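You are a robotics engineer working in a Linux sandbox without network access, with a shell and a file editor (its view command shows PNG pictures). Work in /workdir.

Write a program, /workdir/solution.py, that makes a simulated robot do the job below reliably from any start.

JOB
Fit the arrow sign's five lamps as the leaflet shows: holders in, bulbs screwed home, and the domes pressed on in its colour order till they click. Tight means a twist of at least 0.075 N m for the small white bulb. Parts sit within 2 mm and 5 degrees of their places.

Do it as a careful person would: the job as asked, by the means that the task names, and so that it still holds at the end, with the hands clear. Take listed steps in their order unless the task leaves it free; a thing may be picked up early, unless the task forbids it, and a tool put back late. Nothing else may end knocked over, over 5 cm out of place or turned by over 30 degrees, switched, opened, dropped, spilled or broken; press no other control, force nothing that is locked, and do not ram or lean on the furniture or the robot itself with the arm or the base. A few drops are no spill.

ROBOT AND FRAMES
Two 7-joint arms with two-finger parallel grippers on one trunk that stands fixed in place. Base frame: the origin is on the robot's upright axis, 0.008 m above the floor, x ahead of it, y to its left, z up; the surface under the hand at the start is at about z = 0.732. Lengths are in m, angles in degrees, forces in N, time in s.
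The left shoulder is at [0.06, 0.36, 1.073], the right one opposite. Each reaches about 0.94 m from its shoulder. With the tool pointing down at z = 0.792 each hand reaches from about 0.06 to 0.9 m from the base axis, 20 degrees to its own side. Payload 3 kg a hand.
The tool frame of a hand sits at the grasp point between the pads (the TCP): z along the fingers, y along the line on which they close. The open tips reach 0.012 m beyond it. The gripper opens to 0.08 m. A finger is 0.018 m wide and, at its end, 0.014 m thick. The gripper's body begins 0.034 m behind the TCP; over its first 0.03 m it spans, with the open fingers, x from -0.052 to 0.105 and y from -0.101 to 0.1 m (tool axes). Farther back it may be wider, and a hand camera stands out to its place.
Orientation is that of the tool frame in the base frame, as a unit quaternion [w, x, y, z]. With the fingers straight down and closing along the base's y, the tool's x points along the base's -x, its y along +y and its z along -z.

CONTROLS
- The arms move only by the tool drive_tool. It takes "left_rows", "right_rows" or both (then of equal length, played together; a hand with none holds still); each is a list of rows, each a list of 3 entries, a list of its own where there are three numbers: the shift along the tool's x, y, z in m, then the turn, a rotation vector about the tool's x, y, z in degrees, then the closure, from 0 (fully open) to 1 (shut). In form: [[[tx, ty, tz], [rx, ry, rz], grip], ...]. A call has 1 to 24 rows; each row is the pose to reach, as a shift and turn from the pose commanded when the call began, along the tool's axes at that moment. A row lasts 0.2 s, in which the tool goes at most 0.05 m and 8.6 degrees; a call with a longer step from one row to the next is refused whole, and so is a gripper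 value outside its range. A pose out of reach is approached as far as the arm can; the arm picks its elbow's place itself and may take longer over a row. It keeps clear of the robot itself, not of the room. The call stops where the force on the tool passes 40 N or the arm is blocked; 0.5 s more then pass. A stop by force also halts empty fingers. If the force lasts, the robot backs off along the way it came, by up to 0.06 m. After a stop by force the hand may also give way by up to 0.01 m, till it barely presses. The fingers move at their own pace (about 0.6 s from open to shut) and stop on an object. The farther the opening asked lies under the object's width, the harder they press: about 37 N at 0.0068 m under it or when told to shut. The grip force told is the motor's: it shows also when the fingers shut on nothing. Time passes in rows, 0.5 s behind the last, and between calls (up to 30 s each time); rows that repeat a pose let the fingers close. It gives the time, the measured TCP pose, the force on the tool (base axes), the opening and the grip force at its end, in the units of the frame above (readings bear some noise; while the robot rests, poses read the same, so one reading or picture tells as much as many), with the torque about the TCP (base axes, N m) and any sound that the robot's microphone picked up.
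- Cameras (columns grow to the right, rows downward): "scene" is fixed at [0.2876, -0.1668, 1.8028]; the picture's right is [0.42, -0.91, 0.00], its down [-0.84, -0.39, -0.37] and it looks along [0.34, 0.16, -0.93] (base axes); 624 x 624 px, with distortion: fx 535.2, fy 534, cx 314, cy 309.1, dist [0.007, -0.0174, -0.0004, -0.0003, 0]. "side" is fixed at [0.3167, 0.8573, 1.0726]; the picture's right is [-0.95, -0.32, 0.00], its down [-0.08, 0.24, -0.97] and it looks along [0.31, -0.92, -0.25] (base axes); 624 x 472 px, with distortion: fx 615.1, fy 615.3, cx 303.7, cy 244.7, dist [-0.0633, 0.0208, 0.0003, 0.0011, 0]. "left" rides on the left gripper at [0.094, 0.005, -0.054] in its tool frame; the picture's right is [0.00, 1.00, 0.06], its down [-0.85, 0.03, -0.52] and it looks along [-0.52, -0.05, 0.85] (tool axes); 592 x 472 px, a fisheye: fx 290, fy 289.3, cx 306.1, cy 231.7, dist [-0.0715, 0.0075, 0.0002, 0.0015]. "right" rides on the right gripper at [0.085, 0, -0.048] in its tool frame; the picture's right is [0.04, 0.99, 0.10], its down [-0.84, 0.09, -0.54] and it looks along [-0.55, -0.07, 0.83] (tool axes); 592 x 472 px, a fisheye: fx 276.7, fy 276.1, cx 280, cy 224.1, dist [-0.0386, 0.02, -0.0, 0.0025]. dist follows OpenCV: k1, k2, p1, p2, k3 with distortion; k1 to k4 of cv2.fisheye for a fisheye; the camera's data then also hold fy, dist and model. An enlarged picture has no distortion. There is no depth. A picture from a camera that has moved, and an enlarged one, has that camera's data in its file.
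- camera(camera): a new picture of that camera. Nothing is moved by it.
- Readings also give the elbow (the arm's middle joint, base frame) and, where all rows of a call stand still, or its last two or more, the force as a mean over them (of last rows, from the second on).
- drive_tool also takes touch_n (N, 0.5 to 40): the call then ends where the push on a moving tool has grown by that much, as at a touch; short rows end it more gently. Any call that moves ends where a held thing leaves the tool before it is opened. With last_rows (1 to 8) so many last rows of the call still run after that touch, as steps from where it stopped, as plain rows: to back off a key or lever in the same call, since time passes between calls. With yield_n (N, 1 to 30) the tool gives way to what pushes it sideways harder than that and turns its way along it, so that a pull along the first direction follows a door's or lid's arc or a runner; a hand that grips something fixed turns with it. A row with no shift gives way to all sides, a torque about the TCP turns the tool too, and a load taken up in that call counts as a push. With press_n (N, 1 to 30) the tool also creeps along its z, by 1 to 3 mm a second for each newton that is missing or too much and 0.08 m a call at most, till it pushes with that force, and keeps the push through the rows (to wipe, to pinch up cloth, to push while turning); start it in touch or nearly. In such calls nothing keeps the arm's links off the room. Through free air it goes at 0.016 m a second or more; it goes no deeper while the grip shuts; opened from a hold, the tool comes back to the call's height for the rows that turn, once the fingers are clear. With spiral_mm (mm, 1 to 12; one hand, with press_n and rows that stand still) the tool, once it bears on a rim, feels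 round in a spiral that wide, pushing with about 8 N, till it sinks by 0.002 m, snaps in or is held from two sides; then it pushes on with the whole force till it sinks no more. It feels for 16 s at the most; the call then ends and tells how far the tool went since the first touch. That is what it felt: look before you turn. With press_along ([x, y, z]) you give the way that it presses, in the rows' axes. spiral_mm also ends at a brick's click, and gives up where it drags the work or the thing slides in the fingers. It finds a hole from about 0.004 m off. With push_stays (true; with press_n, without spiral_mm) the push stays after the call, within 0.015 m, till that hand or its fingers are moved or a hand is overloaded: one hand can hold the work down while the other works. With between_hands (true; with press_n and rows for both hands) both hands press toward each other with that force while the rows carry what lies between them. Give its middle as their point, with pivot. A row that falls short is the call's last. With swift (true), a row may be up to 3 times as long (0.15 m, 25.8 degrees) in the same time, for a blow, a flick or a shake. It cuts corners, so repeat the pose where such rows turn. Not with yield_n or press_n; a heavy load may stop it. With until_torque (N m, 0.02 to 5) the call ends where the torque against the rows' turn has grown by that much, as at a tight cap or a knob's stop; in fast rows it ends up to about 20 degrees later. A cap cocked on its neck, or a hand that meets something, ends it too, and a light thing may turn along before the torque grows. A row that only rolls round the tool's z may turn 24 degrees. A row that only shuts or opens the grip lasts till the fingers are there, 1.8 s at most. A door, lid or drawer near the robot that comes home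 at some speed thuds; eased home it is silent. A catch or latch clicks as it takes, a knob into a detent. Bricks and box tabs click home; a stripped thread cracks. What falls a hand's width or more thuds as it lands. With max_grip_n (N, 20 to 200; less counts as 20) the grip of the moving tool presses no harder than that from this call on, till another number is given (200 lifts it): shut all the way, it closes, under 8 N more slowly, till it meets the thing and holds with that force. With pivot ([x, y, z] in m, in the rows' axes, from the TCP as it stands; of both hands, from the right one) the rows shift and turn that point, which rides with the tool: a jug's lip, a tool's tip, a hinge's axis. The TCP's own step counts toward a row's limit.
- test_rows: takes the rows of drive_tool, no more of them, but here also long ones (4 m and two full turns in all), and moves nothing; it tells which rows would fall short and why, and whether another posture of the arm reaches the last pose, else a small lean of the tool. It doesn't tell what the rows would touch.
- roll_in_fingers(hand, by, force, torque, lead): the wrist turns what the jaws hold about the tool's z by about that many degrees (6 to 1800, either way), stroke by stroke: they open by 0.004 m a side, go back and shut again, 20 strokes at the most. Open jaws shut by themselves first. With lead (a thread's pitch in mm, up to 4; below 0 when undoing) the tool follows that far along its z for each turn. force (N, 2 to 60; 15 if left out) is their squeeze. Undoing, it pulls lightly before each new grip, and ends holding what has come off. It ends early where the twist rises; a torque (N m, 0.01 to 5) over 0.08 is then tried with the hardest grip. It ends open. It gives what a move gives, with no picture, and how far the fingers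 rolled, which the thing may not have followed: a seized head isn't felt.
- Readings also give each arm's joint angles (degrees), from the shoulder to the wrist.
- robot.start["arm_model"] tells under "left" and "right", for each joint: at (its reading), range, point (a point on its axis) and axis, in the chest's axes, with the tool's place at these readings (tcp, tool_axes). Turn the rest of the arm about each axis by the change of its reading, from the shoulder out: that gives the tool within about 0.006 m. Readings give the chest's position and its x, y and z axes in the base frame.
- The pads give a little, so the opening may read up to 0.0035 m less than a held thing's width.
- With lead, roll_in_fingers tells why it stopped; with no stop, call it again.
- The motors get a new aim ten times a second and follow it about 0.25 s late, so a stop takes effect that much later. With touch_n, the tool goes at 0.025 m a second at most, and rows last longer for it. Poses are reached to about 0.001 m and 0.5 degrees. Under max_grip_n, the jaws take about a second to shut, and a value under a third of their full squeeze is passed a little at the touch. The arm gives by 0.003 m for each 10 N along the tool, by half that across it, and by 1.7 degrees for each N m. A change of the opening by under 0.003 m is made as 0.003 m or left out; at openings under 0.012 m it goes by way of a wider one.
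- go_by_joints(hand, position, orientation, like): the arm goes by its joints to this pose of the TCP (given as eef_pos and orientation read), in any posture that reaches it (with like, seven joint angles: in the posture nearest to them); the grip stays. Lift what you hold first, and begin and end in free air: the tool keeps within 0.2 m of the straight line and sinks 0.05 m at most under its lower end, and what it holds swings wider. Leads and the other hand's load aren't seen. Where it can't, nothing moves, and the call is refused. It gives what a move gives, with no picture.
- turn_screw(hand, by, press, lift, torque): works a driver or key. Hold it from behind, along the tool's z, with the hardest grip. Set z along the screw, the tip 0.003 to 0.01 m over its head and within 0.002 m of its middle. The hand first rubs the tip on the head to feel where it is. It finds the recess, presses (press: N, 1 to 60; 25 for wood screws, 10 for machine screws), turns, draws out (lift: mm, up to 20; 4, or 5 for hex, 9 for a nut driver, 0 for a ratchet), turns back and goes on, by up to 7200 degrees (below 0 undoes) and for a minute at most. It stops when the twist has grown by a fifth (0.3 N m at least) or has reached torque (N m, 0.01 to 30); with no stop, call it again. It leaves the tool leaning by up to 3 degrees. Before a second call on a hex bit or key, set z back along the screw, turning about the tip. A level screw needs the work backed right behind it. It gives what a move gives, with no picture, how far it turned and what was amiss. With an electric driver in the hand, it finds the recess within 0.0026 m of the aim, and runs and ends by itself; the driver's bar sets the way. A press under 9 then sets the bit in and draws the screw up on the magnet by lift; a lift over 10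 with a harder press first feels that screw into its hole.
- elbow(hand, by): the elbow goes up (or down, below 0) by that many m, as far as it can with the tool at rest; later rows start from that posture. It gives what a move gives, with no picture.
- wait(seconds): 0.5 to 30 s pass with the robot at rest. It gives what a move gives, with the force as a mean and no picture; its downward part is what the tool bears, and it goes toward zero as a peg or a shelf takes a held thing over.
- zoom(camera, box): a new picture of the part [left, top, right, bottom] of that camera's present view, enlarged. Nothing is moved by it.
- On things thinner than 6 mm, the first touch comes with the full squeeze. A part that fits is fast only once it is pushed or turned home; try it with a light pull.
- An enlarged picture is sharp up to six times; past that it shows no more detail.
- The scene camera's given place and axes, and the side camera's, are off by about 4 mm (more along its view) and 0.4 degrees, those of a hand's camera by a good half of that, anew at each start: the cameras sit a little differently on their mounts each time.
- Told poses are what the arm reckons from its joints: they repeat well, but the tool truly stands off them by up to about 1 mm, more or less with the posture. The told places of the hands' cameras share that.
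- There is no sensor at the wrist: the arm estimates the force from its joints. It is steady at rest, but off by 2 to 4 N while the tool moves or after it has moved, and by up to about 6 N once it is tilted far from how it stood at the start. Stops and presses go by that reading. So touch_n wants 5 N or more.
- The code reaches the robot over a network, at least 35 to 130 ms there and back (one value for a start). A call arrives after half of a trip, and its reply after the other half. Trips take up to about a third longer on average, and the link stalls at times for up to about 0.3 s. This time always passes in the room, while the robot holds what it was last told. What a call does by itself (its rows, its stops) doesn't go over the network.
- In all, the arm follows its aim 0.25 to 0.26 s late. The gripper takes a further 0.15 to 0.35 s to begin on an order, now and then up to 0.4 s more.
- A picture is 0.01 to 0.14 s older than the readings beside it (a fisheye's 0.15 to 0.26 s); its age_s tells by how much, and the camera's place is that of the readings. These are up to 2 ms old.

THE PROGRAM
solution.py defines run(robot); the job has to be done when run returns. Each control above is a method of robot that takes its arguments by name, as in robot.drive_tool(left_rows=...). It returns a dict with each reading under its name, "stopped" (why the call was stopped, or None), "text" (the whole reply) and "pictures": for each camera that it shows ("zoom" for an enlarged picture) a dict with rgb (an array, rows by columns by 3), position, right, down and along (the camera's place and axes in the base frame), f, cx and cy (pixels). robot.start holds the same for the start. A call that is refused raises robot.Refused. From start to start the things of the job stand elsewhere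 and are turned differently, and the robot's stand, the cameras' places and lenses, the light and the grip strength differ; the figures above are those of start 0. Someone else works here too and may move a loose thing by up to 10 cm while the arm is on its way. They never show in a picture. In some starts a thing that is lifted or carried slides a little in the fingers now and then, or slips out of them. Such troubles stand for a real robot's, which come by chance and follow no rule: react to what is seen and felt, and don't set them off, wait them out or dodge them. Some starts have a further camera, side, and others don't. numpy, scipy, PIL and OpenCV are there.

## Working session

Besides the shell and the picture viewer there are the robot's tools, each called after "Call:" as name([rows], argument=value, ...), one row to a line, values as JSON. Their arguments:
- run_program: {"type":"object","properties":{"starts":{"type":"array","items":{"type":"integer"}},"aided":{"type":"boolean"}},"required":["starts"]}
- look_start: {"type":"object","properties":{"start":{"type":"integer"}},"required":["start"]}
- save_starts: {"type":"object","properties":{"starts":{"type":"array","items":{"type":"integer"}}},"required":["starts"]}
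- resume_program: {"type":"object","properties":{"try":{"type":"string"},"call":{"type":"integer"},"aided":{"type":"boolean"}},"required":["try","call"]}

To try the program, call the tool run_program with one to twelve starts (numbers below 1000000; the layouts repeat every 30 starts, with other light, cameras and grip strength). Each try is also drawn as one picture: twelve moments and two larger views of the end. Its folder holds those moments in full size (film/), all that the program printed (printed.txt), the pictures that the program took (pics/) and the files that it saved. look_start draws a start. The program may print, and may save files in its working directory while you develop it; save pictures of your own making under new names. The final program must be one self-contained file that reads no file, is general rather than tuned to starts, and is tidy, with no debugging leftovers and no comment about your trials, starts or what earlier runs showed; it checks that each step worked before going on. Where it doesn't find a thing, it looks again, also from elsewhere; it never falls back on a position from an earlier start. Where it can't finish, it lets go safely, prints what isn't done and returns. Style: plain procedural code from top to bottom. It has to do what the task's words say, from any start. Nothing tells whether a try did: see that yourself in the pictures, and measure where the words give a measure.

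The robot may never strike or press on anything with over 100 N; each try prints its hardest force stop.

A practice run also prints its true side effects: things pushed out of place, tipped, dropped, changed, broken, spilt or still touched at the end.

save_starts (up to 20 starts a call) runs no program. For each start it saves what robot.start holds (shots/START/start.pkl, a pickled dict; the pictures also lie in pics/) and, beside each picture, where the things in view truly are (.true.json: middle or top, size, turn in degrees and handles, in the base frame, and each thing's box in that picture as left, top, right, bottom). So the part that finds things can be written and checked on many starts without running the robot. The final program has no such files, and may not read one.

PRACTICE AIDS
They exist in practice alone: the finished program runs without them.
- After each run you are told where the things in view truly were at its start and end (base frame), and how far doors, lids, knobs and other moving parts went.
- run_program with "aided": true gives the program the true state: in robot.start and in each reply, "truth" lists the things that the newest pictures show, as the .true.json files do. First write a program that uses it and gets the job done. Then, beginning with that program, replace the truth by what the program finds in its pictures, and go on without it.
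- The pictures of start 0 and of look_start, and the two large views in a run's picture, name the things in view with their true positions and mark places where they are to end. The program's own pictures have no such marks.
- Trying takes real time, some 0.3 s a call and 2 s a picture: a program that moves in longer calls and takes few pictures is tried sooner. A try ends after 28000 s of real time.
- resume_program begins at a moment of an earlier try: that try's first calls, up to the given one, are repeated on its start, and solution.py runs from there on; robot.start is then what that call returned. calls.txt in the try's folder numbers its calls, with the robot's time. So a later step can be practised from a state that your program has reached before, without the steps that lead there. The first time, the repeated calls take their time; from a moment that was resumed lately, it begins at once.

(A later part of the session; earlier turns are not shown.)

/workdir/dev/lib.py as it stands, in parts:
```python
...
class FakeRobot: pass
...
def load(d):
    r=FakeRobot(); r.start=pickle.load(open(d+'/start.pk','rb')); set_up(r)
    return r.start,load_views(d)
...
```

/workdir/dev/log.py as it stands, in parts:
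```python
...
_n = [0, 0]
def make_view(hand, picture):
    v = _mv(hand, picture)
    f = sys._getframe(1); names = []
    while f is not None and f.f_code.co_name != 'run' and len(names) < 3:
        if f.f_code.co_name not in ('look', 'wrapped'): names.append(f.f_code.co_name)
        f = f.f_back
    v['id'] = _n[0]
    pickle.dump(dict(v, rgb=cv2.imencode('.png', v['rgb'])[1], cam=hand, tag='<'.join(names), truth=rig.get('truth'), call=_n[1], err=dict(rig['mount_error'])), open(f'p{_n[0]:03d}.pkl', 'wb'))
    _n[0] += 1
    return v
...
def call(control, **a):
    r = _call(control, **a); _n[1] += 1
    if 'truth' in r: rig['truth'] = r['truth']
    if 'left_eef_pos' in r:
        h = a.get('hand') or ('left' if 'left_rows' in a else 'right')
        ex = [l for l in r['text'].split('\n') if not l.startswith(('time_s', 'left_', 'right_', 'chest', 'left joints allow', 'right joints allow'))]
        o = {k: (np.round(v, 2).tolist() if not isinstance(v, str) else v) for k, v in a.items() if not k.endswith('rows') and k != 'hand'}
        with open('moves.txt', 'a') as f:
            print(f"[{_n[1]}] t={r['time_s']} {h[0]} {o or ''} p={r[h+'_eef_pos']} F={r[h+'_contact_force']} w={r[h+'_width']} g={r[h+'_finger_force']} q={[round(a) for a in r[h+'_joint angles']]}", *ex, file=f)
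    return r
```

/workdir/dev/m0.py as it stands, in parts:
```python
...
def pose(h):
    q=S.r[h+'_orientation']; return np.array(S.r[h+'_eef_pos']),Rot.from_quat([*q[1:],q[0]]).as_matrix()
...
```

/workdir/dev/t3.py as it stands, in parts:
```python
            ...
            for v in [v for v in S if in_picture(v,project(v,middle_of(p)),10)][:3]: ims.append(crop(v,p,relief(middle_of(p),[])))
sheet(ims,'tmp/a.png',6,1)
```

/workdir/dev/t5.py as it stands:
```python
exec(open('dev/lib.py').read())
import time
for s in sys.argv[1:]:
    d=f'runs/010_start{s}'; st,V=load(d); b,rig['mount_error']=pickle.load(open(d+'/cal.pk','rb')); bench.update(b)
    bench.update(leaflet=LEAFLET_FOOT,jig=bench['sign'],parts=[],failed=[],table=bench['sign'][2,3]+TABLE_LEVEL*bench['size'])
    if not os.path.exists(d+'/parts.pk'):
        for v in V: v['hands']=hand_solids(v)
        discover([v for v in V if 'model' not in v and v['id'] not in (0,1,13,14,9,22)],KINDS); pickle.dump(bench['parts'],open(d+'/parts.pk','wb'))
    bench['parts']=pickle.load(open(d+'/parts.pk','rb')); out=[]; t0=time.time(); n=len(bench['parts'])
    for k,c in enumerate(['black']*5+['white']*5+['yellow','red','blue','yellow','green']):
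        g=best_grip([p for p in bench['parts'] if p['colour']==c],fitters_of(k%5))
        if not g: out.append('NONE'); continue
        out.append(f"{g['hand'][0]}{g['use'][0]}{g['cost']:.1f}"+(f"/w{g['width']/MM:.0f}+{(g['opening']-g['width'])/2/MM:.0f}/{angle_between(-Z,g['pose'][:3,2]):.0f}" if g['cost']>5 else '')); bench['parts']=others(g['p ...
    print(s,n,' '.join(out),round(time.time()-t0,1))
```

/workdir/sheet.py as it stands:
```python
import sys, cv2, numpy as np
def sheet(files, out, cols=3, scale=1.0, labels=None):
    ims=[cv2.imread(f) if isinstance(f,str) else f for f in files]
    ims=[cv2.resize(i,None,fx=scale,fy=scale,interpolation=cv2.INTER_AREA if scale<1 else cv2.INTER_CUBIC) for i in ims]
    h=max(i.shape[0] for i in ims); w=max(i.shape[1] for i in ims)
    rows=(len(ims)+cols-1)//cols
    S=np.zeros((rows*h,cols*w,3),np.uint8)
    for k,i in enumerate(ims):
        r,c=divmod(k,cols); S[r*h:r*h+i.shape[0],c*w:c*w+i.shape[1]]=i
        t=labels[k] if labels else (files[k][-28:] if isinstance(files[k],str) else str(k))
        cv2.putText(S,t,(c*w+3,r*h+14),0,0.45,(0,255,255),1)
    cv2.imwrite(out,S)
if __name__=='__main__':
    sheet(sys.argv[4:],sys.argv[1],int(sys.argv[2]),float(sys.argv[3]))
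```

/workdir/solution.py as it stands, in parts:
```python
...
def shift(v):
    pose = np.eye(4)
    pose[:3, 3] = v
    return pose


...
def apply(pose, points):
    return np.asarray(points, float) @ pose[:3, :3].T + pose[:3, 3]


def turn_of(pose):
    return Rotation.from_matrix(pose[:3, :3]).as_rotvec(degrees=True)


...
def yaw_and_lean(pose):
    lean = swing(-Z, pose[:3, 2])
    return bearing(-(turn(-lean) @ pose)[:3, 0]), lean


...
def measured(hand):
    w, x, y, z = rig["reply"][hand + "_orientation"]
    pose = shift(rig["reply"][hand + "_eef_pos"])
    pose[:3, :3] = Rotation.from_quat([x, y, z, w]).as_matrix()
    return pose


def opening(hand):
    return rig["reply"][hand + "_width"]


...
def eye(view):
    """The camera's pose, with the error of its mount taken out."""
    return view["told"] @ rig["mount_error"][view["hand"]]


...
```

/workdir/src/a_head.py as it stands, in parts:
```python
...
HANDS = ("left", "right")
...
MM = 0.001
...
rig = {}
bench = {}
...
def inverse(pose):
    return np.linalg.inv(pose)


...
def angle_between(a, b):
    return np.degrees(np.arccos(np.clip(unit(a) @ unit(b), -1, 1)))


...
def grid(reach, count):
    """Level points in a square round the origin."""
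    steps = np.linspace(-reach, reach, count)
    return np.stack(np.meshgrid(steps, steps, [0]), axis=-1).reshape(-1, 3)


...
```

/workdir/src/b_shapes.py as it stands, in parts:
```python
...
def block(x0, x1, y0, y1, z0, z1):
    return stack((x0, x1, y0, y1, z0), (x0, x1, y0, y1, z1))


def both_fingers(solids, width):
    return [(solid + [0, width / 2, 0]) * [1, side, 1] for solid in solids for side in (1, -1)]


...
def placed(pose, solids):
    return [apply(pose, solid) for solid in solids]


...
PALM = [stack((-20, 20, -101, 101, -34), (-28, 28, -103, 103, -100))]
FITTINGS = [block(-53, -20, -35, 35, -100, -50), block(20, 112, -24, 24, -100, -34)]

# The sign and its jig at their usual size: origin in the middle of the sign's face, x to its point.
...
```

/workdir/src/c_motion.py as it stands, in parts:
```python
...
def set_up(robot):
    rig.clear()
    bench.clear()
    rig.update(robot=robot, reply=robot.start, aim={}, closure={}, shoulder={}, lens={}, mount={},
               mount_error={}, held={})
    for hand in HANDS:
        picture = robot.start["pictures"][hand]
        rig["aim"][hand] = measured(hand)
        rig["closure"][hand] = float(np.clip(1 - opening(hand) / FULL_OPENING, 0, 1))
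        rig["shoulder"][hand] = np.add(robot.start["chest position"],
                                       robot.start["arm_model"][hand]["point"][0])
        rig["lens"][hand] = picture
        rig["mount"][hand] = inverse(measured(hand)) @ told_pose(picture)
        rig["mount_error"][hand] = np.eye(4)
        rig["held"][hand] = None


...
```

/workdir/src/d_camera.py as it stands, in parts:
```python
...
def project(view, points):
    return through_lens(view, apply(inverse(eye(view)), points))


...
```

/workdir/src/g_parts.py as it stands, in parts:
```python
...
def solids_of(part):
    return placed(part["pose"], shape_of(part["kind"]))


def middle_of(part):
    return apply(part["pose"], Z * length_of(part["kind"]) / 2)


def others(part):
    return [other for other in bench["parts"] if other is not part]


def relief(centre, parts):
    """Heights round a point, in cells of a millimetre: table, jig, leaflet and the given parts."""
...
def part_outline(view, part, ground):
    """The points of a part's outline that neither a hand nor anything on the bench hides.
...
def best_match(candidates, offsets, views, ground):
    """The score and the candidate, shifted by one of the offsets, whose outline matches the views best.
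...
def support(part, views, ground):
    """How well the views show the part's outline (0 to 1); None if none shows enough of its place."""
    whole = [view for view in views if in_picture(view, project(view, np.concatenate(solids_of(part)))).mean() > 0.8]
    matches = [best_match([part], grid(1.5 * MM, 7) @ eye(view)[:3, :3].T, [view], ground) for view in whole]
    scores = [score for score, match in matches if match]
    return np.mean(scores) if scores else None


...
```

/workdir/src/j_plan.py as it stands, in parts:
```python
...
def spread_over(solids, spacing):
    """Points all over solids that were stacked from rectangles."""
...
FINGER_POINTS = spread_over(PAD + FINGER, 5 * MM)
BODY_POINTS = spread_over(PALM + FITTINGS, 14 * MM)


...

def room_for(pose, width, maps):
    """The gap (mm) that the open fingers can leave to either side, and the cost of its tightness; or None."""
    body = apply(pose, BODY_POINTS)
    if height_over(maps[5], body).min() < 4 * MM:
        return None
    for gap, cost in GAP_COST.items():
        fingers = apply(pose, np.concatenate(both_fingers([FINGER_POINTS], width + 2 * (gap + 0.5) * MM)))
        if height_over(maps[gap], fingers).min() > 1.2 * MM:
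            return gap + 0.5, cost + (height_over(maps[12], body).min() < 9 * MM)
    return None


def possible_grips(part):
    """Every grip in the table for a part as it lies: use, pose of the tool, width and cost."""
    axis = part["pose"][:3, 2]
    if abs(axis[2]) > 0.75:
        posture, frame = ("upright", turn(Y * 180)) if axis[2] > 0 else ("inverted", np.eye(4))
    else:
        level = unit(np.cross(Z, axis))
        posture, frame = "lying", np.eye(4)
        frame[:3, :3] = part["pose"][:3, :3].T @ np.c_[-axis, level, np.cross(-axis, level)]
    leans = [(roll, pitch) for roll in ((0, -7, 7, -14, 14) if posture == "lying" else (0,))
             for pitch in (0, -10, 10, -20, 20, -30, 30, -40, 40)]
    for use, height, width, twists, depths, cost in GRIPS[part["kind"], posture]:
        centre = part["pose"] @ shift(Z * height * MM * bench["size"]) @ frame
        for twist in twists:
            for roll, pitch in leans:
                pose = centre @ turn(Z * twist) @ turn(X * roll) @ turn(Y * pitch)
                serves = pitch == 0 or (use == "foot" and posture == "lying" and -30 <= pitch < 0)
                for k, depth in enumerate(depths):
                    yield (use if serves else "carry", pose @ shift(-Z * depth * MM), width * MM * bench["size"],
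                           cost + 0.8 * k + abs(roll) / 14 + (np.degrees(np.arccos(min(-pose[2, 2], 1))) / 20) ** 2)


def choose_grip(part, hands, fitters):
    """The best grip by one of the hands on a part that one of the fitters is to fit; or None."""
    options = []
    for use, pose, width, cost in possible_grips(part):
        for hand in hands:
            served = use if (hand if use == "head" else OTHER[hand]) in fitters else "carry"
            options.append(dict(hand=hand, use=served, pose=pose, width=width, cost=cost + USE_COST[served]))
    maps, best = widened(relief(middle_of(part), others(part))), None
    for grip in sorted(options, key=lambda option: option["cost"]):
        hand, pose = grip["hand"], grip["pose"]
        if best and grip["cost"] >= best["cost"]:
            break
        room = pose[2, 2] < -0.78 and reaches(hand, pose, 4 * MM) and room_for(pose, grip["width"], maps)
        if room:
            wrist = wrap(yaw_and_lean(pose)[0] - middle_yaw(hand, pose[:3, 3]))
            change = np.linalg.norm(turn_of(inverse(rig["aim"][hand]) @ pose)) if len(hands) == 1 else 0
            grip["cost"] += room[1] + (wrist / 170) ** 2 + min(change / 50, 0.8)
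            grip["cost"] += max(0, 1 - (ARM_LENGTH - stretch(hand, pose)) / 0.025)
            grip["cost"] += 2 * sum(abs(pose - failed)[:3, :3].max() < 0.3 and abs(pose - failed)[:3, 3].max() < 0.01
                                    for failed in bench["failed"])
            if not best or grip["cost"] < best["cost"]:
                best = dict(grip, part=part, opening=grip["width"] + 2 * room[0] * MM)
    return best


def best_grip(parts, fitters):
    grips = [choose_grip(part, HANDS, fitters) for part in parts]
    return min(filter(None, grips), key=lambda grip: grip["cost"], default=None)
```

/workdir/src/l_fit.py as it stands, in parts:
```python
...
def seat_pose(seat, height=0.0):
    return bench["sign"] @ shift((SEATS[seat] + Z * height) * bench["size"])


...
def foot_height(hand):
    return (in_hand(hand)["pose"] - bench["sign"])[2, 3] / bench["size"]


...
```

```bash
cd /workdir && cat > dev/t6.py <<'E'
exec(open('dev/lib.py').read())
ims=[]
for s in sys.argv[1:]:
    d=f'runs/010_start{s}'; st=pickle.load(open(d+'/start.pk','rb')); r=FakeRobot(); r.start=st; set_up(r); b,rig['mount_error']=pickle.load(open(d+'/cal.pk','rb')); bench.update(b)
    bench.update(leaflet=LEAFLET_FOOT,jig=bench['sign'],parts=[],failed=[],table=bench['sign'][2,3]+TABLE_LEVEL*bench['size'])
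    P=pickle.load(open(d+'/parts.pk','rb'))
    for p in P:
        bench['parts']=[q for q in P if q is p or q['kind']=='dome' or (p['kind']=='holder' and q['kind']=='bulb')]
        g=best_grip([p],[])
        if g and g['cost']<8.5: continue
        o,H=relief(middle_of(p),others(p)); bench['parts']=[p]; g2=best_grip([p],[])
        im=cv2.applyColorMap(np.uint8(np.clip((H-bench['table'])*4000,0,255)),cv2.COLORMAP_JET)
        for so in solids_of(p): cv2.fillConvexPoly(im,cv2.convexHull(np.int32((so-o)[:,:2]/MM)),(255,255,255))
        if g2:
            for so in placed(g2['pose'],both_fingers(PAD+FINGER[:1],g2['opening'])+PALM): cv2.polylines(im,[cv2.convexHull(np.int32((so-o)[:,:2]/MM))],True,(0,0,0))
        im=np.ascontiguousarray(im.transpose(1,0,2)[::-1,::-1][40:-40,40:-40])
        ds=[np.linalg.norm((middle_of(p)-rig['shoulder'][h])[:2]) for h in HANDS]
        cv2.putText(im,f"s{s} d{min(ds):.3f} {g and round(g['cost'],1)} {g2 and round(g2['cost'],1)} t{angle_between(Z,p['pose'][:3,2]):.0f}",(2,250),0,.5,(255,255,255)); ims.append(im)
sheet(ims,'tmp/a.png',6,1)
E
python3 dev/t6.py 5 30 1 2 11 13 14 19 25 28
```

```text
(no output)
```

View /workdir/tmp/a.png

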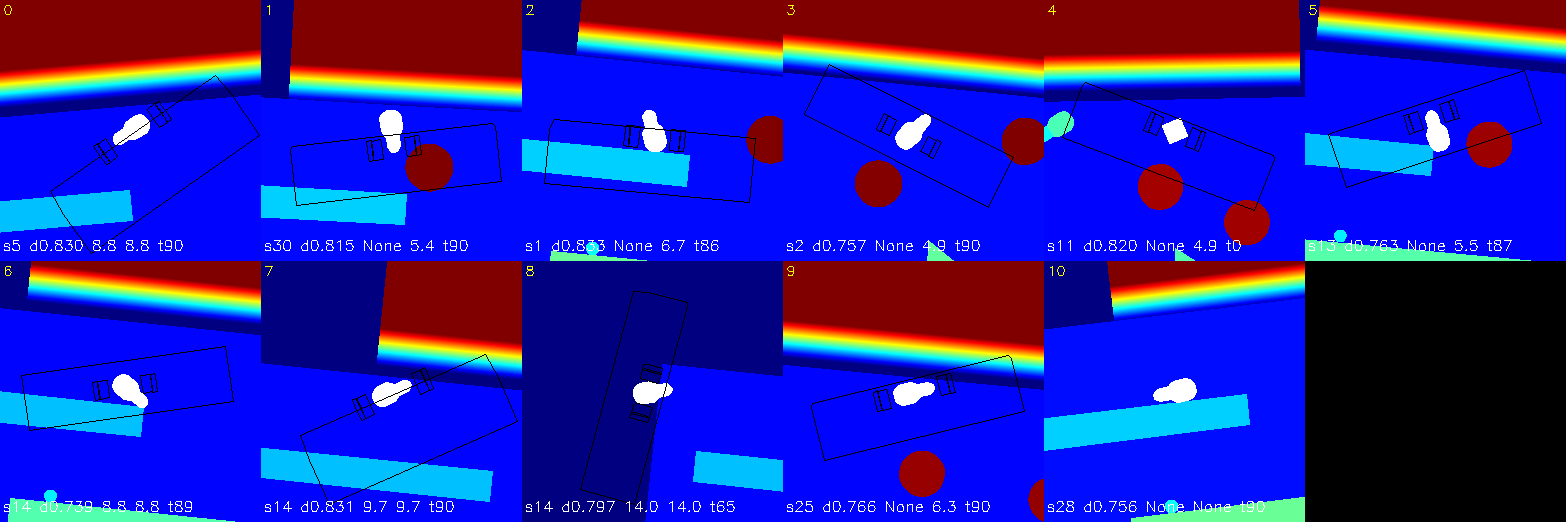

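```bash
cd /workdir && python3 - <<'E'
s=open('src/b_shapes.py').read()
s=s.replace('''FITTINGS = [block(-53, -20, -35, 35, -100, -50), block(20, 112, -24, 24, -100, -34)]
''','''PLUG = [block(-53, -20, -35, 35, -100, -50)]
CAMERA = [block(-18, 30, -20, 20, -30, 14)]
''')
open('src/b_shapes.py','w').write(s)
s=open('src/j_plan.py').read()
s=s.replace('''BODY_POINTS = spread_over(PALM + FITTINGS, 14 * MM)
''','''BODY_POINTS = spread_over(PALM + PLUG, 14 * MM)
CAMERA_POINTS = spread_over(CAMERA, 14 * MM)
''').replace("def room_for(pose,","def room_for(hand, pose,").replace("room_for(pose, grip","room_for(hand, pose, grip").replace("apply(pose, BODY_POINTS)","apply(pose, np.r_[BODY_POINTS, CAMERA_POINTS + rig[\"mount\"][hand][:3, 3]])")
s=s.replace('''                for k, depth in enumerate(depths):
                    yield (use if serves else "carry", pose @ shift(-Z * depth * MM), width * MM * bench["size"],
                           cost + 0.8 * k + abs(roll) / 14 + (np.degrees(np.arccos(min(-pose[2, 2], 1))) / 20) ** 2)
''','''                awkward = cost + abs(roll) / 14 + 16 * (1 + pose[2, 2])
                for k, depth in enumerate(depths):
                    for aside in (0, -4, 4) if use == "carry" and height > 10 else (0,):
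                        yield (use if serves else "carry", pose @ shift([aside * MM, 0, -depth * MM]),
                               width * MM * bench["size"], awkward + 0.8 * k + abs(aside) / 5)
''')
open('src/j_plan.py','w').write(s)
s=open('dev/log.py').read()
s=s.replace("err=dict(rig['mount_error']))","err=dict(rig['mount_error']), bench=pickle.dumps((bench, rig['held'], {h: measured(h) for h in HANDS})))")
s=s.replace("        with open('moves.txt', 'a') as f:","        rig['last']=h\n        with open('moves.txt', 'a') as f:")
s+='''np.set_printoptions(precision=1, suppress=True, linewidth=200)
_t0 = time.time()
def note(*a):
    a = [round(float(x), 2) if isinstance(x, (float, np.floating)) else x for x in a]
    for n in ('moves.txt', 'notes.txt'):
        with open(n, 'a') as f: print(f'#{_n[1]} p{_n[0]}', *a, file=f)
def _true(part):
    T = [t for t in rig.get('truth') or [] if part['kind'] in t['name']]
    if not T: return ''
    t = min(T, key=lambda t: np.linalg.norm(middle_of(part) - t['centre']))
    return f"err {(middle_of(part) - t['centre']) / MM} tilt {angle_between(Z, part['pose'][:3, 2]):.0f}/{t['tilt']}"
def _wrap(name, before=None, after=None):
    f = globals()[name]
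    def wrapped(*a, **k):
        if before: note(name, *before(*a, **k))
        try: r = f(*a, **k)
        except Exception as e:
            if not getattr(e, 'noted', 0): e.noted = 1; note('!!', name, repr(e))
            raise
        if after: note(name + ':', *after(r, *a, **k))
        return r
    globals()[name] = wrapped
_g = lambda g: (g['hand'], g['part']['colour'], g['use'], g['cost'], 'at', g['pose'][:3, 3] / MM, 'w', g['width'] / MM, g['opening'] / MM, 'yaw', *yaw_and_lean(g['pose']))
_wrap('pick_up', lambda g, f: _g(g), lambda r, g, f: _g(r) + ('got', opening(r['hand']) / MM))
_wrap('close_on', lambda h, p, w: (_true(p),))
_wrap('refit_held', lambda h, *a: (rig['held'][h]['grip'][:3, 3] / MM, 57.3 * rig['held'][h]['grip'][:3, 2]), lambda r, h, v, g: (r['grip'][:3, 3] / MM, 57.3 * r['grip'][:3, 2], _true(r), *[support(r, [w], g) for w in v]))
_wrap('ring_offset', None, lambda r, *a: (r / MM,))
def _save(c, s):
    pickle.dump((bench, {k: v for k, v in rig.items() if k != 'robot'}), open(f'state{_n[1]:04d}.pk', 'wb'))
    return '=======', c, s, 'real', round(time.time() - _t0), 'sim', rig['reply']['time_s']
_wrap('fit_part', _save)
_wrap('survey', lambda: (pickle.dump(rig['robot'].start, open('start.pk', 'wb')),), lambda r: (len(bench['parts']), 'size', 100 * bench['size'], bench['sign'][:3, 3] / MM, [t['centre'] for t in rig['robot'].start.get('truth', []) if 'sign' in t['name']]))
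_wrap('calibrate', None, lambda r, *a: (r, *[np.r_[e[:3, 3] / MM, turn_of(e)] for e in rig['mount_error'].values()]))
_wrap('read_leaflet', None, lambda r: (r, bench['leaflet'] / MM))
_wrap('forget', lambda p: (p['colour'], middle_of(p) / MM, _true(p)))
for _k in ('set_down', 'hand_over', 'recover', 'look_everywhere'): _wrap(_k, lambda *a: a)
for _k in ('line_up', 'insert_holder', 'screw_bulb', 'press_dome', 'check_seated', 'take'): _wrap(_k)
_x = lambda t: [l for l in t.split('\\n') if not l.startswith(('time_s', 'left_', 'right_', 'chest', 'left joints allow', 'right joints allow'))]
_wrap('press', lambda h, *a, **k: (*a, k, 'foot', foot_height(h) / MM), lambda r, h, *a, **k: ('foot', foot_height(h) / MM, *_x(r)))
_wrap('twist', lambda h, *a, **k: (measured(h)[:3, 3] / MM,), lambda r, h, *a, **k: (measured(h)[:3, 3] / MM, *_x(r)))
'''
open('dev/log.py','w').write(s)
E
cat > mk.sh <<'E'
#!/bin/bash
# mk.sh [final|extra.py]
cd /workdir
if [ "$1" = final ]; then cat src/*.py | grep -v '^ *note(' | grep -v 'traceback' > solution.py; else cat src/*.py dev/log.py $1 > solution.py; fi
python3 -c "import solution" && wc -l solution.py
E
chmod +x mk.sh; ./mk.sh; python3 dev/t5.py 14 28
```

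```text
1475 solution.py
14 15 rh0.0 rh0.0 rh0.0 lc4.6 lc5.0/w20+6/20 rf4.2 lc5.1/w40+6/0 rc7.0/w29+3/1 lc7.8/w24+6/6 lc9.2/w29+5/20 rh0.0 rh0.0 rh0.0 rh0.4 rh0.0 4.4
28 15 lh0.0 lh0.0 rh0.0 lh0.0 rc4.6 lh0.0 lf2.2 lc4.8 NONE NONE rh0.0 rh0.0 rh0.0 rh0.0 rh0.0 7.4
```

Call:
run_program(starts=[0,19], aided=true)

```text
start 0: the program ran to its end; ended at 354 s after 199 calls; force stops 0; side effects: arrow holder is still touched; picture: runs/011_start0/film.png
truly, at the start (base frame, m): black lamp holder middle [0.614, 0.281, 0.757], turned 161.0 degrees; black lamp holder middle [0.513, 0.173, 0.757], turned 106.0 degrees; black lamp holder middle [0.654, 0.263, 0.757], turned 21.0 degrees; black lamp holder middle [0.785, 0.23, 0.757], turned 162.0 degrees; black lamp holder middle [0.754, 0.051, 0.757], turned -13.0 degrees; small white bulb middle [0.721, 0.29, 0.752], turned 54.0 degrees; yellow lamp dome middle [0.729, -0.19, 0.769], turned 23.0 degrees; small white bulb middle [0.65, 0.379, 0.743], turned 101.0 degrees; red lamp dome middle [0.765, -0.015, 0.769], turned 168.0 degrees; small white bulb middle [0.802, 0.023, 0.752], turned -83.0 degrees; blue lamp dome middle [0.5, -0.349, 0.769], turned -36.0 degrees; small white bulb middle [0.713, -0.104, 0.752], turned -96.0 degrees; yellow lamp dome middle [0.632, -0.436, 0.769], turned -12.0 degrees; small white bulb middle [0.768, -0.105, 0.752], turned -2.0 degrees; green lamp dome middle [0.715, -0.435, 0.769], turned -36.0 degrees; arrow sign body middle [0.58, -0.07, 0.756], turned -93.0 degrees
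truly, at the end (base frame, m): black lamp holder middle [0.614, 0.281, 0.757], turned 161.0 degrees; black lamp holder middle [0.513, 0.173, 0.757], turned 106.0 degrees; black lamp holder middle [0.38, 0.52, 0.937], turned 30.0 degrees; black lamp holder middle [0.785, 0.23, 0.757], turned 162.0 degrees; black lamp holder middle [0.754, 0.051, 0.757], turned -13.0 degrees; small white bulb middle [0.721, 0.29, 0.752], turned 54.0 degrees; yellow lamp dome middle [0.729, -0.19, 0.769], turned 23.0 degrees; small white bulb middle [0.65, 0.379, 0.743], turned 101.0 degrees; red lamp dome middle [0.765, -0.015, 0.769], turned 168.0 degrees; small white bulb middle [0.802, 0.023, 0.752], turned -83.0 degrees; blue lamp dome middle [0.5, -0.349, 0.769], turned -36.0 degrees; small white bulb middle [0.713, -0.104, 0.752], turned -96.0 degrees; yellow lamp dome middle [0.632, -0.436, 0.769], turned -12.0 degrees; small white bulb middle [0.768, -0.105, 0.752], turned -2.0 degrees; green lamp dome middle [0.715, -0.435, 0.769], turned -36.0 degrees; green t-shirt middle [0.549, -0.62, 0.764], its own corners (two of the hem, then the upper outer ends) [[0.47, -0.62, 0.734], [0.542, -0.616, 0.734], [0.593, -0.721, 0.734], [0.499, -0.54, 0.734]], the middle of its top edge [0.631, -0.647, 0.737], 21% lying open
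Lamp 1: seat 1 is not seen
Lamp 1: seat 1 is not seen
Lamp 1: seat 1 is not seen
Lamp 1: seat 1 is not seen
Lamp 1: seat 1 is not seen
Lamp 1: seat 1 is not seen
Lamp 1: seat 1 is not seen
Lamp 1: seat 1 is not seen
Not done: the holder of lamp 1 could not be fitted
Traceback (most recent call last):
  File "solution.py", line 1404, in run
    fit_part(colour, step % 5)
    ~~~~~~~~^^^^^^^^^^^^^^^^^^
  File "solution.py", line 1451, in wrapped
    try: r = f(*a, **k)
             ~^^^^^^^^^
  File "solution.py", line 1395, in fit_part
    raise LookupError(f"the {KINDS[colour]} of lamp {seat + 1} could not be fitted")
LookupError: the holder of lamp 1 could not be fitted

start 19: the program ran to its end; ended at 245 s after 143 calls; force stops 0; side effects: none; picture: runs/011_start19/film.png
truly, at the start (base frame, m): black lamp holder middle [0.353, 0.244, 0.755], turned -47.0 degrees; black lamp holder middle [0.458, 0.224, 0.755], turned 63.0 degrees; black lamp holder middle [0.627, 0.423, 0.764], turned 15.0 degrees; black lamp holder middle [0.655, 0.324, 0.764], turned 49.0 degrees; black lamp holder middle [0.762, 0.244, 0.764], turned -61.0 degrees; small white bulb middle [0.722, 0.436, 0.759], turned 95.0 degrees; yellow lamp dome middle [0.757, -0.247, 0.776], turned -174.0 degrees; small white bulb middle [0.79, 0.357, 0.759], turned -66.0 degrees; red lamp dome middle [0.376, -0.232, 0.768], turned 56.0 degrees; small white bulb middle [0.807, 0.09, 0.759], turned 165.0 degrees; blue lamp dome middle [0.744, -0.074, 0.776], turned -36.0 degrees; small white bulb middle [0.771, 0.137, 0.759], turned 78.0 degrees; yellow lamp dome middle [0.671, -0.313, 0.776], turned 26.0 degrees; small white bulb middle [0.732, 0.027, 0.759], turned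 -103.0 degrees; green lamp dome middle [0.725, -0.148, 0.776], turned 117.0 degrees; arrow sign body middle [0.597, 0.055, 0.763], turned -87.0 degrees
truly, at the end (base frame, m): black lamp holder middle [0.353, 0.244, 0.755], turned -47.0 degrees; black lamp holder middle [0.422, 0.005, 0.755], turned 34.0 degrees; black lamp holder middle [0.587, 0.224, 0.775], turned 4.0 degrees; black lamp holder middle [0.655, 0.324, 0.764], turned 49.0 degrees; black lamp holder middle [0.762, 0.244, 0.764], turned -61.0 degrees; small white bulb middle [0.722, 0.436, 0.759], turned 95.0 degrees; yellow lamp dome middle [0.757, -0.247, 0.776], turned -174.0 degrees; small white bulb middle [0.79, 0.357, 0.759], turned -66.0 degrees; red lamp dome middle [0.376, -0.232, 0.768], turned 56.0 degrees; small white bulb middle [0.807, 0.09, 0.759], turned 165.0 degrees; blue lamp dome middle [0.744, -0.074, 0.776], turned -36.0 degrees; small white bulb middle [0.771, 0.137, 0.759], turned 78.0 degrees; yellow lamp dome middle [0.671, -0.313, 0.776], turned 26.0 degrees; small white bulb middle [0.732, 0.027, 0.759], turned -103.0 degrees; green lamp dome middle [0.725, -0.148, 0.776], turned 117.0 degrees; green t-shirt middle [0.63, -0.495, 0.772], its own corners (two of the hem, then the upper outer ends) [[0.551, -0.504, 0.741], [0.622, -0.491, 0.741], [0.685, -0.59, 0.741], [0.57, -0.421, 0.741]], the middle of its top edge [0.715, -0.512, 0.745], 21% lying open
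Lamp 1: seat 1 is not seen
Lamp 1: the black holder is not where it was
Lamp 1: the black holder is not where it was
Lamp 1: the black holder is not where it was
Lamp 1: the black holder is not where it was
Lamp 1: seat 1 is not seen
Lamp 1: the black holder is not where it was
Lamp 1: the black holder is not where it was
Not done: the holder of lamp 1 could not be fitted
Traceback (most recent call last):
  File "solution.py", line 1404, in run
    fit_part(colour, step % 5)
    ~~~~~~~~^^^^^^^^^^^^^^^^^^
  File "solution.py", line 1451, in wrapped
    try: r = f(*a, **k)
             ~^^^^^^^^^
  File "solution.py", line 1395, in fit_part
    raise LookupError(f"the {KINDS[colour]} of lamp {seat + 1} could not be fitted")
LookupError: the holder of lamp 1 could not be fitted
```

```bash
cd /workdir
head -22 runs/011_start19/notes.txt | cut -c1-200; head -9 runs/011_start0/notes.txt | cut -c1-200; cat > pk.py <<'E'
exec(open('/workdir/dev/lib.py').read())
d=glob.glob(f'runs/{sys.argv[1]}')[0]; ids=[]
for a in sys.argv[4:]: ids+=range(int(a.split('-')[0]),int(a.split('-')[-1])+1)
V=[pickle.load(open(f'{d}/p{k:03d}.pkl','rb')) for k in ids]
sheet([(cv2.imdecode(v['rgb'],1))[...,::-1] for v in V],'tmp/a.png',int(sys.argv[2]),float(sys.argv[3]),[f"{v['id']} {v['hand'][0]} {v['tag'][:22]}" for v in V])
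E
python3 pk.py 011_start19 7 .42 2-29
```

```text
#0 p0 survey None
#38 p18 calibrate: 1.0 [ 0.3  1.8  3.9 -0.1  0.2 -0.1] [-2.5 -2.   4.5 -0.2 -0.  -0.1]
#38 p18 survey: 15 size 101.36 [597.9  55.1 769.5] [[0.597, 0.055, 0.763]]
#43 p20 read_leaflet: ['yellow', 'red', 'blue', 'yellow', 'green'] 239.77
#43 p20 fit_part ======= black 0 real 92 sim 85.3
#43 p20 pick_up left black head 0.0 at [627.7 423.3 778. ] w 20.27 31.27 yaw -44.1 [ 0. -0.  0.]
#50 p22 close_on err [ 0.7 -0.4 -1.1] tilt 0/0
#52 p22 pick_up: left black head 0.01 at [627.7 422.6 777.8] w 20.27 31.27 yaw -45.43 [ 0.  0. -0.] got 19.8
#57 p24 ring_offset: [-0.7 -0.4 -0. ]
#57 p24 ring_offset: [0.4 0.  0.5]
#57 p24 refit_held [-0.1  0.  30.1] [ -0.   -0.  -57.3]
#57 p24 refit_held: [ 0.9 -0.  28.8] [ -1.1  -0.  -57.3] err [ 0.1  0.1 -0. ] tilt 1/0 0.63 0.74
#59 p24 press 25 6 {} foot -8.58
#60 p24 press: foot -9.17
#64 p26 !! ring_offset RuntimeError('seat 1 is not seen')
#64 p26 recover
#66 p26 pick_up left black head 0.0 at [458.3 223.2 768.9] w 20.27 31.27 yaw -57.04 [ 0.  0. -0.]
#71 p28 forget black [458.7 223.5 754.1] err [ 0.7 -0.5 -0.9] tilt 0/0
#71 p28 !! pick_up RuntimeError('the black holder is not where it was')
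#71 p28 recover
#77 p30 pick_up left black head 0.0 at [459.5 226.6 769. ] w 20.27 31.27 yaw -59.33 [ 0. -0.  0.]
#79 p31 forget black [579.4 224.5 784.1] err [-7.6  0.5  9.1] tilt 97/0
#0 p0 survey None
#38 p18 calibrate: 0.99 [-0.9  1.3 -2.8 -0.   0.1  0.1] [ 1.   1.3  0.3  0.   0.3 -0.1]
#38 p18 survey: 15 size 102.94 [579.  -70.8 762.7] [[0.58, -0.07, 0.756]]
#43 p20 read_leaflet: ['yellow', 'red', 'blue', 'yellow', 'green'] 242.46
#43 p20 fit_part ======= black 0 real 87 sim 86.7
#43 p20 pick_up left black head 0.0 at [653.  262.8 771.2] w 20.59 31.59 yaw -54.47 [ 0. -0.  0.]
#50 p22 close_on err [ 0.7 -0.6 -1.2] tilt 0/0
#52 p22 pick_up: left black head 0.01 at [654.7 262.4 770.9] w 20.59 31.59 yaw -53.93 [ 0. -0.  0.] got 19.5
#57 p24 !! ring_offset RuntimeError('seat 1 is not seen')
```

View /workdir/tmp/a.png

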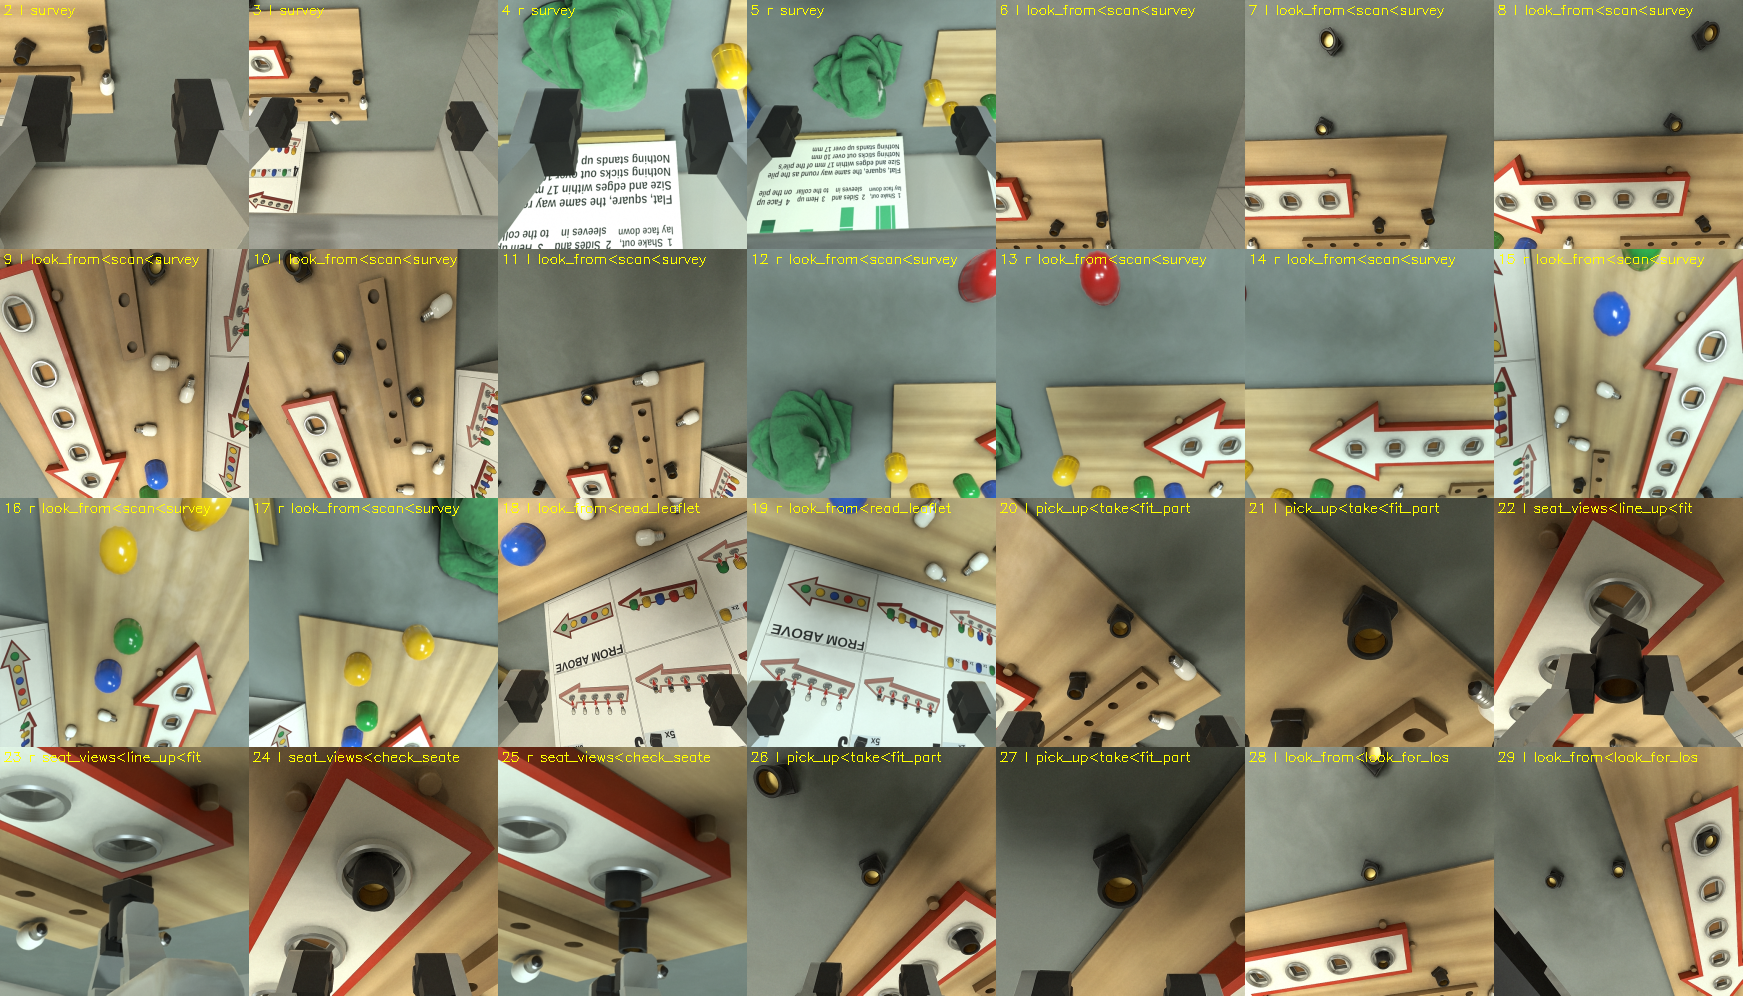

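```bash
cd /workdir && cat >> dev/lib.py <<'E'
def at(d,k):
    """view k of run d with bench/rig state restored"""
    d=glob.glob(f'/workdir/runs/{d}')[0]
    if rig.get('dir')!=d:
        r=FakeRobot(); r.start=pickle.load(open(d+'/start.pk','rb')); set_up(r); rig['dir']=d
    v=pickle.load(open(f'{d}/p{k:03d}.pkl','rb')); v['rgb']=cv2.imdecode(v['rgb'],1)
    b,rig['held'],v['tools']=pickle.loads(v['bench']); bench.clear(); bench.update(b); rig['mount_error']=v['err']; rig['aim']=dict(v['tools'])
    return v
def note(*a): pass
E
cat > tmp/x.py <<'E'
exec(open('dev/lib.py').read())
ims=[]
for d,k in (('011_start19',22),('011_start19',23),('011_start19',24),('011_start19',25),('011_start0',22),('011_start0',23)):
    v=at(d,k); ring=dict(kind='ring',colour='white',pose=seat_pose(0)); g=relief(middle_of(ring),[]); g=(g[0],g[1]*0)
    sc,f=best_match([ring],grid(3*MM,41)@eye(v)[:3,:3].T,[v],g); print(sc,(f['pose']-ring['pose'])[:3,3]/MM)
    _l=length_of; length_of=lambda k:0.036; SS=SHAPES; 
    length_of=_l
    pts,px,nn,w=part_outline(v,f,g); c=project(v,middle_of(f)); K=560/(.052*v['f']/apply(inverse(eye(v)),middle_of(f))[2])
    M=np.array([[-K,0,280+K*c[0]],[0,-K,220+K*c[1]]]); im=cv2.warpAffine(v['rgb'][...,::-1].copy(),M,(560,440),flags=cv2.INTER_CUBIC); im=cv2.convertScaleAbs(im,alpha=190/np.percentile(im,90))
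    for q in px[::5]: cv2.circle(im,tuple(np.int32(8*(M@np.r_[q,1]))),7,(0,0,255),-1,cv2.LINE_AA,3)
    ims.append(im)
sheet(ims,'tmp/a.png',3,1)
E
python3 tmp/x.py
```

```text
0.34818203838350464 [-0.81 -0.42 -0.09]
0.5690084327720955 [-0.08  0.14  0.13]
0.3903704050953861 [ 0.37  0.26 -0.  ]
0.36883308123157044 [ 0.86 -0.34  0.4 ]
0.28573002332728215 [-0.16 -1.12 -0.17]
0.5149340463138692 [-0.52 -0.05 -0.7 ]
```

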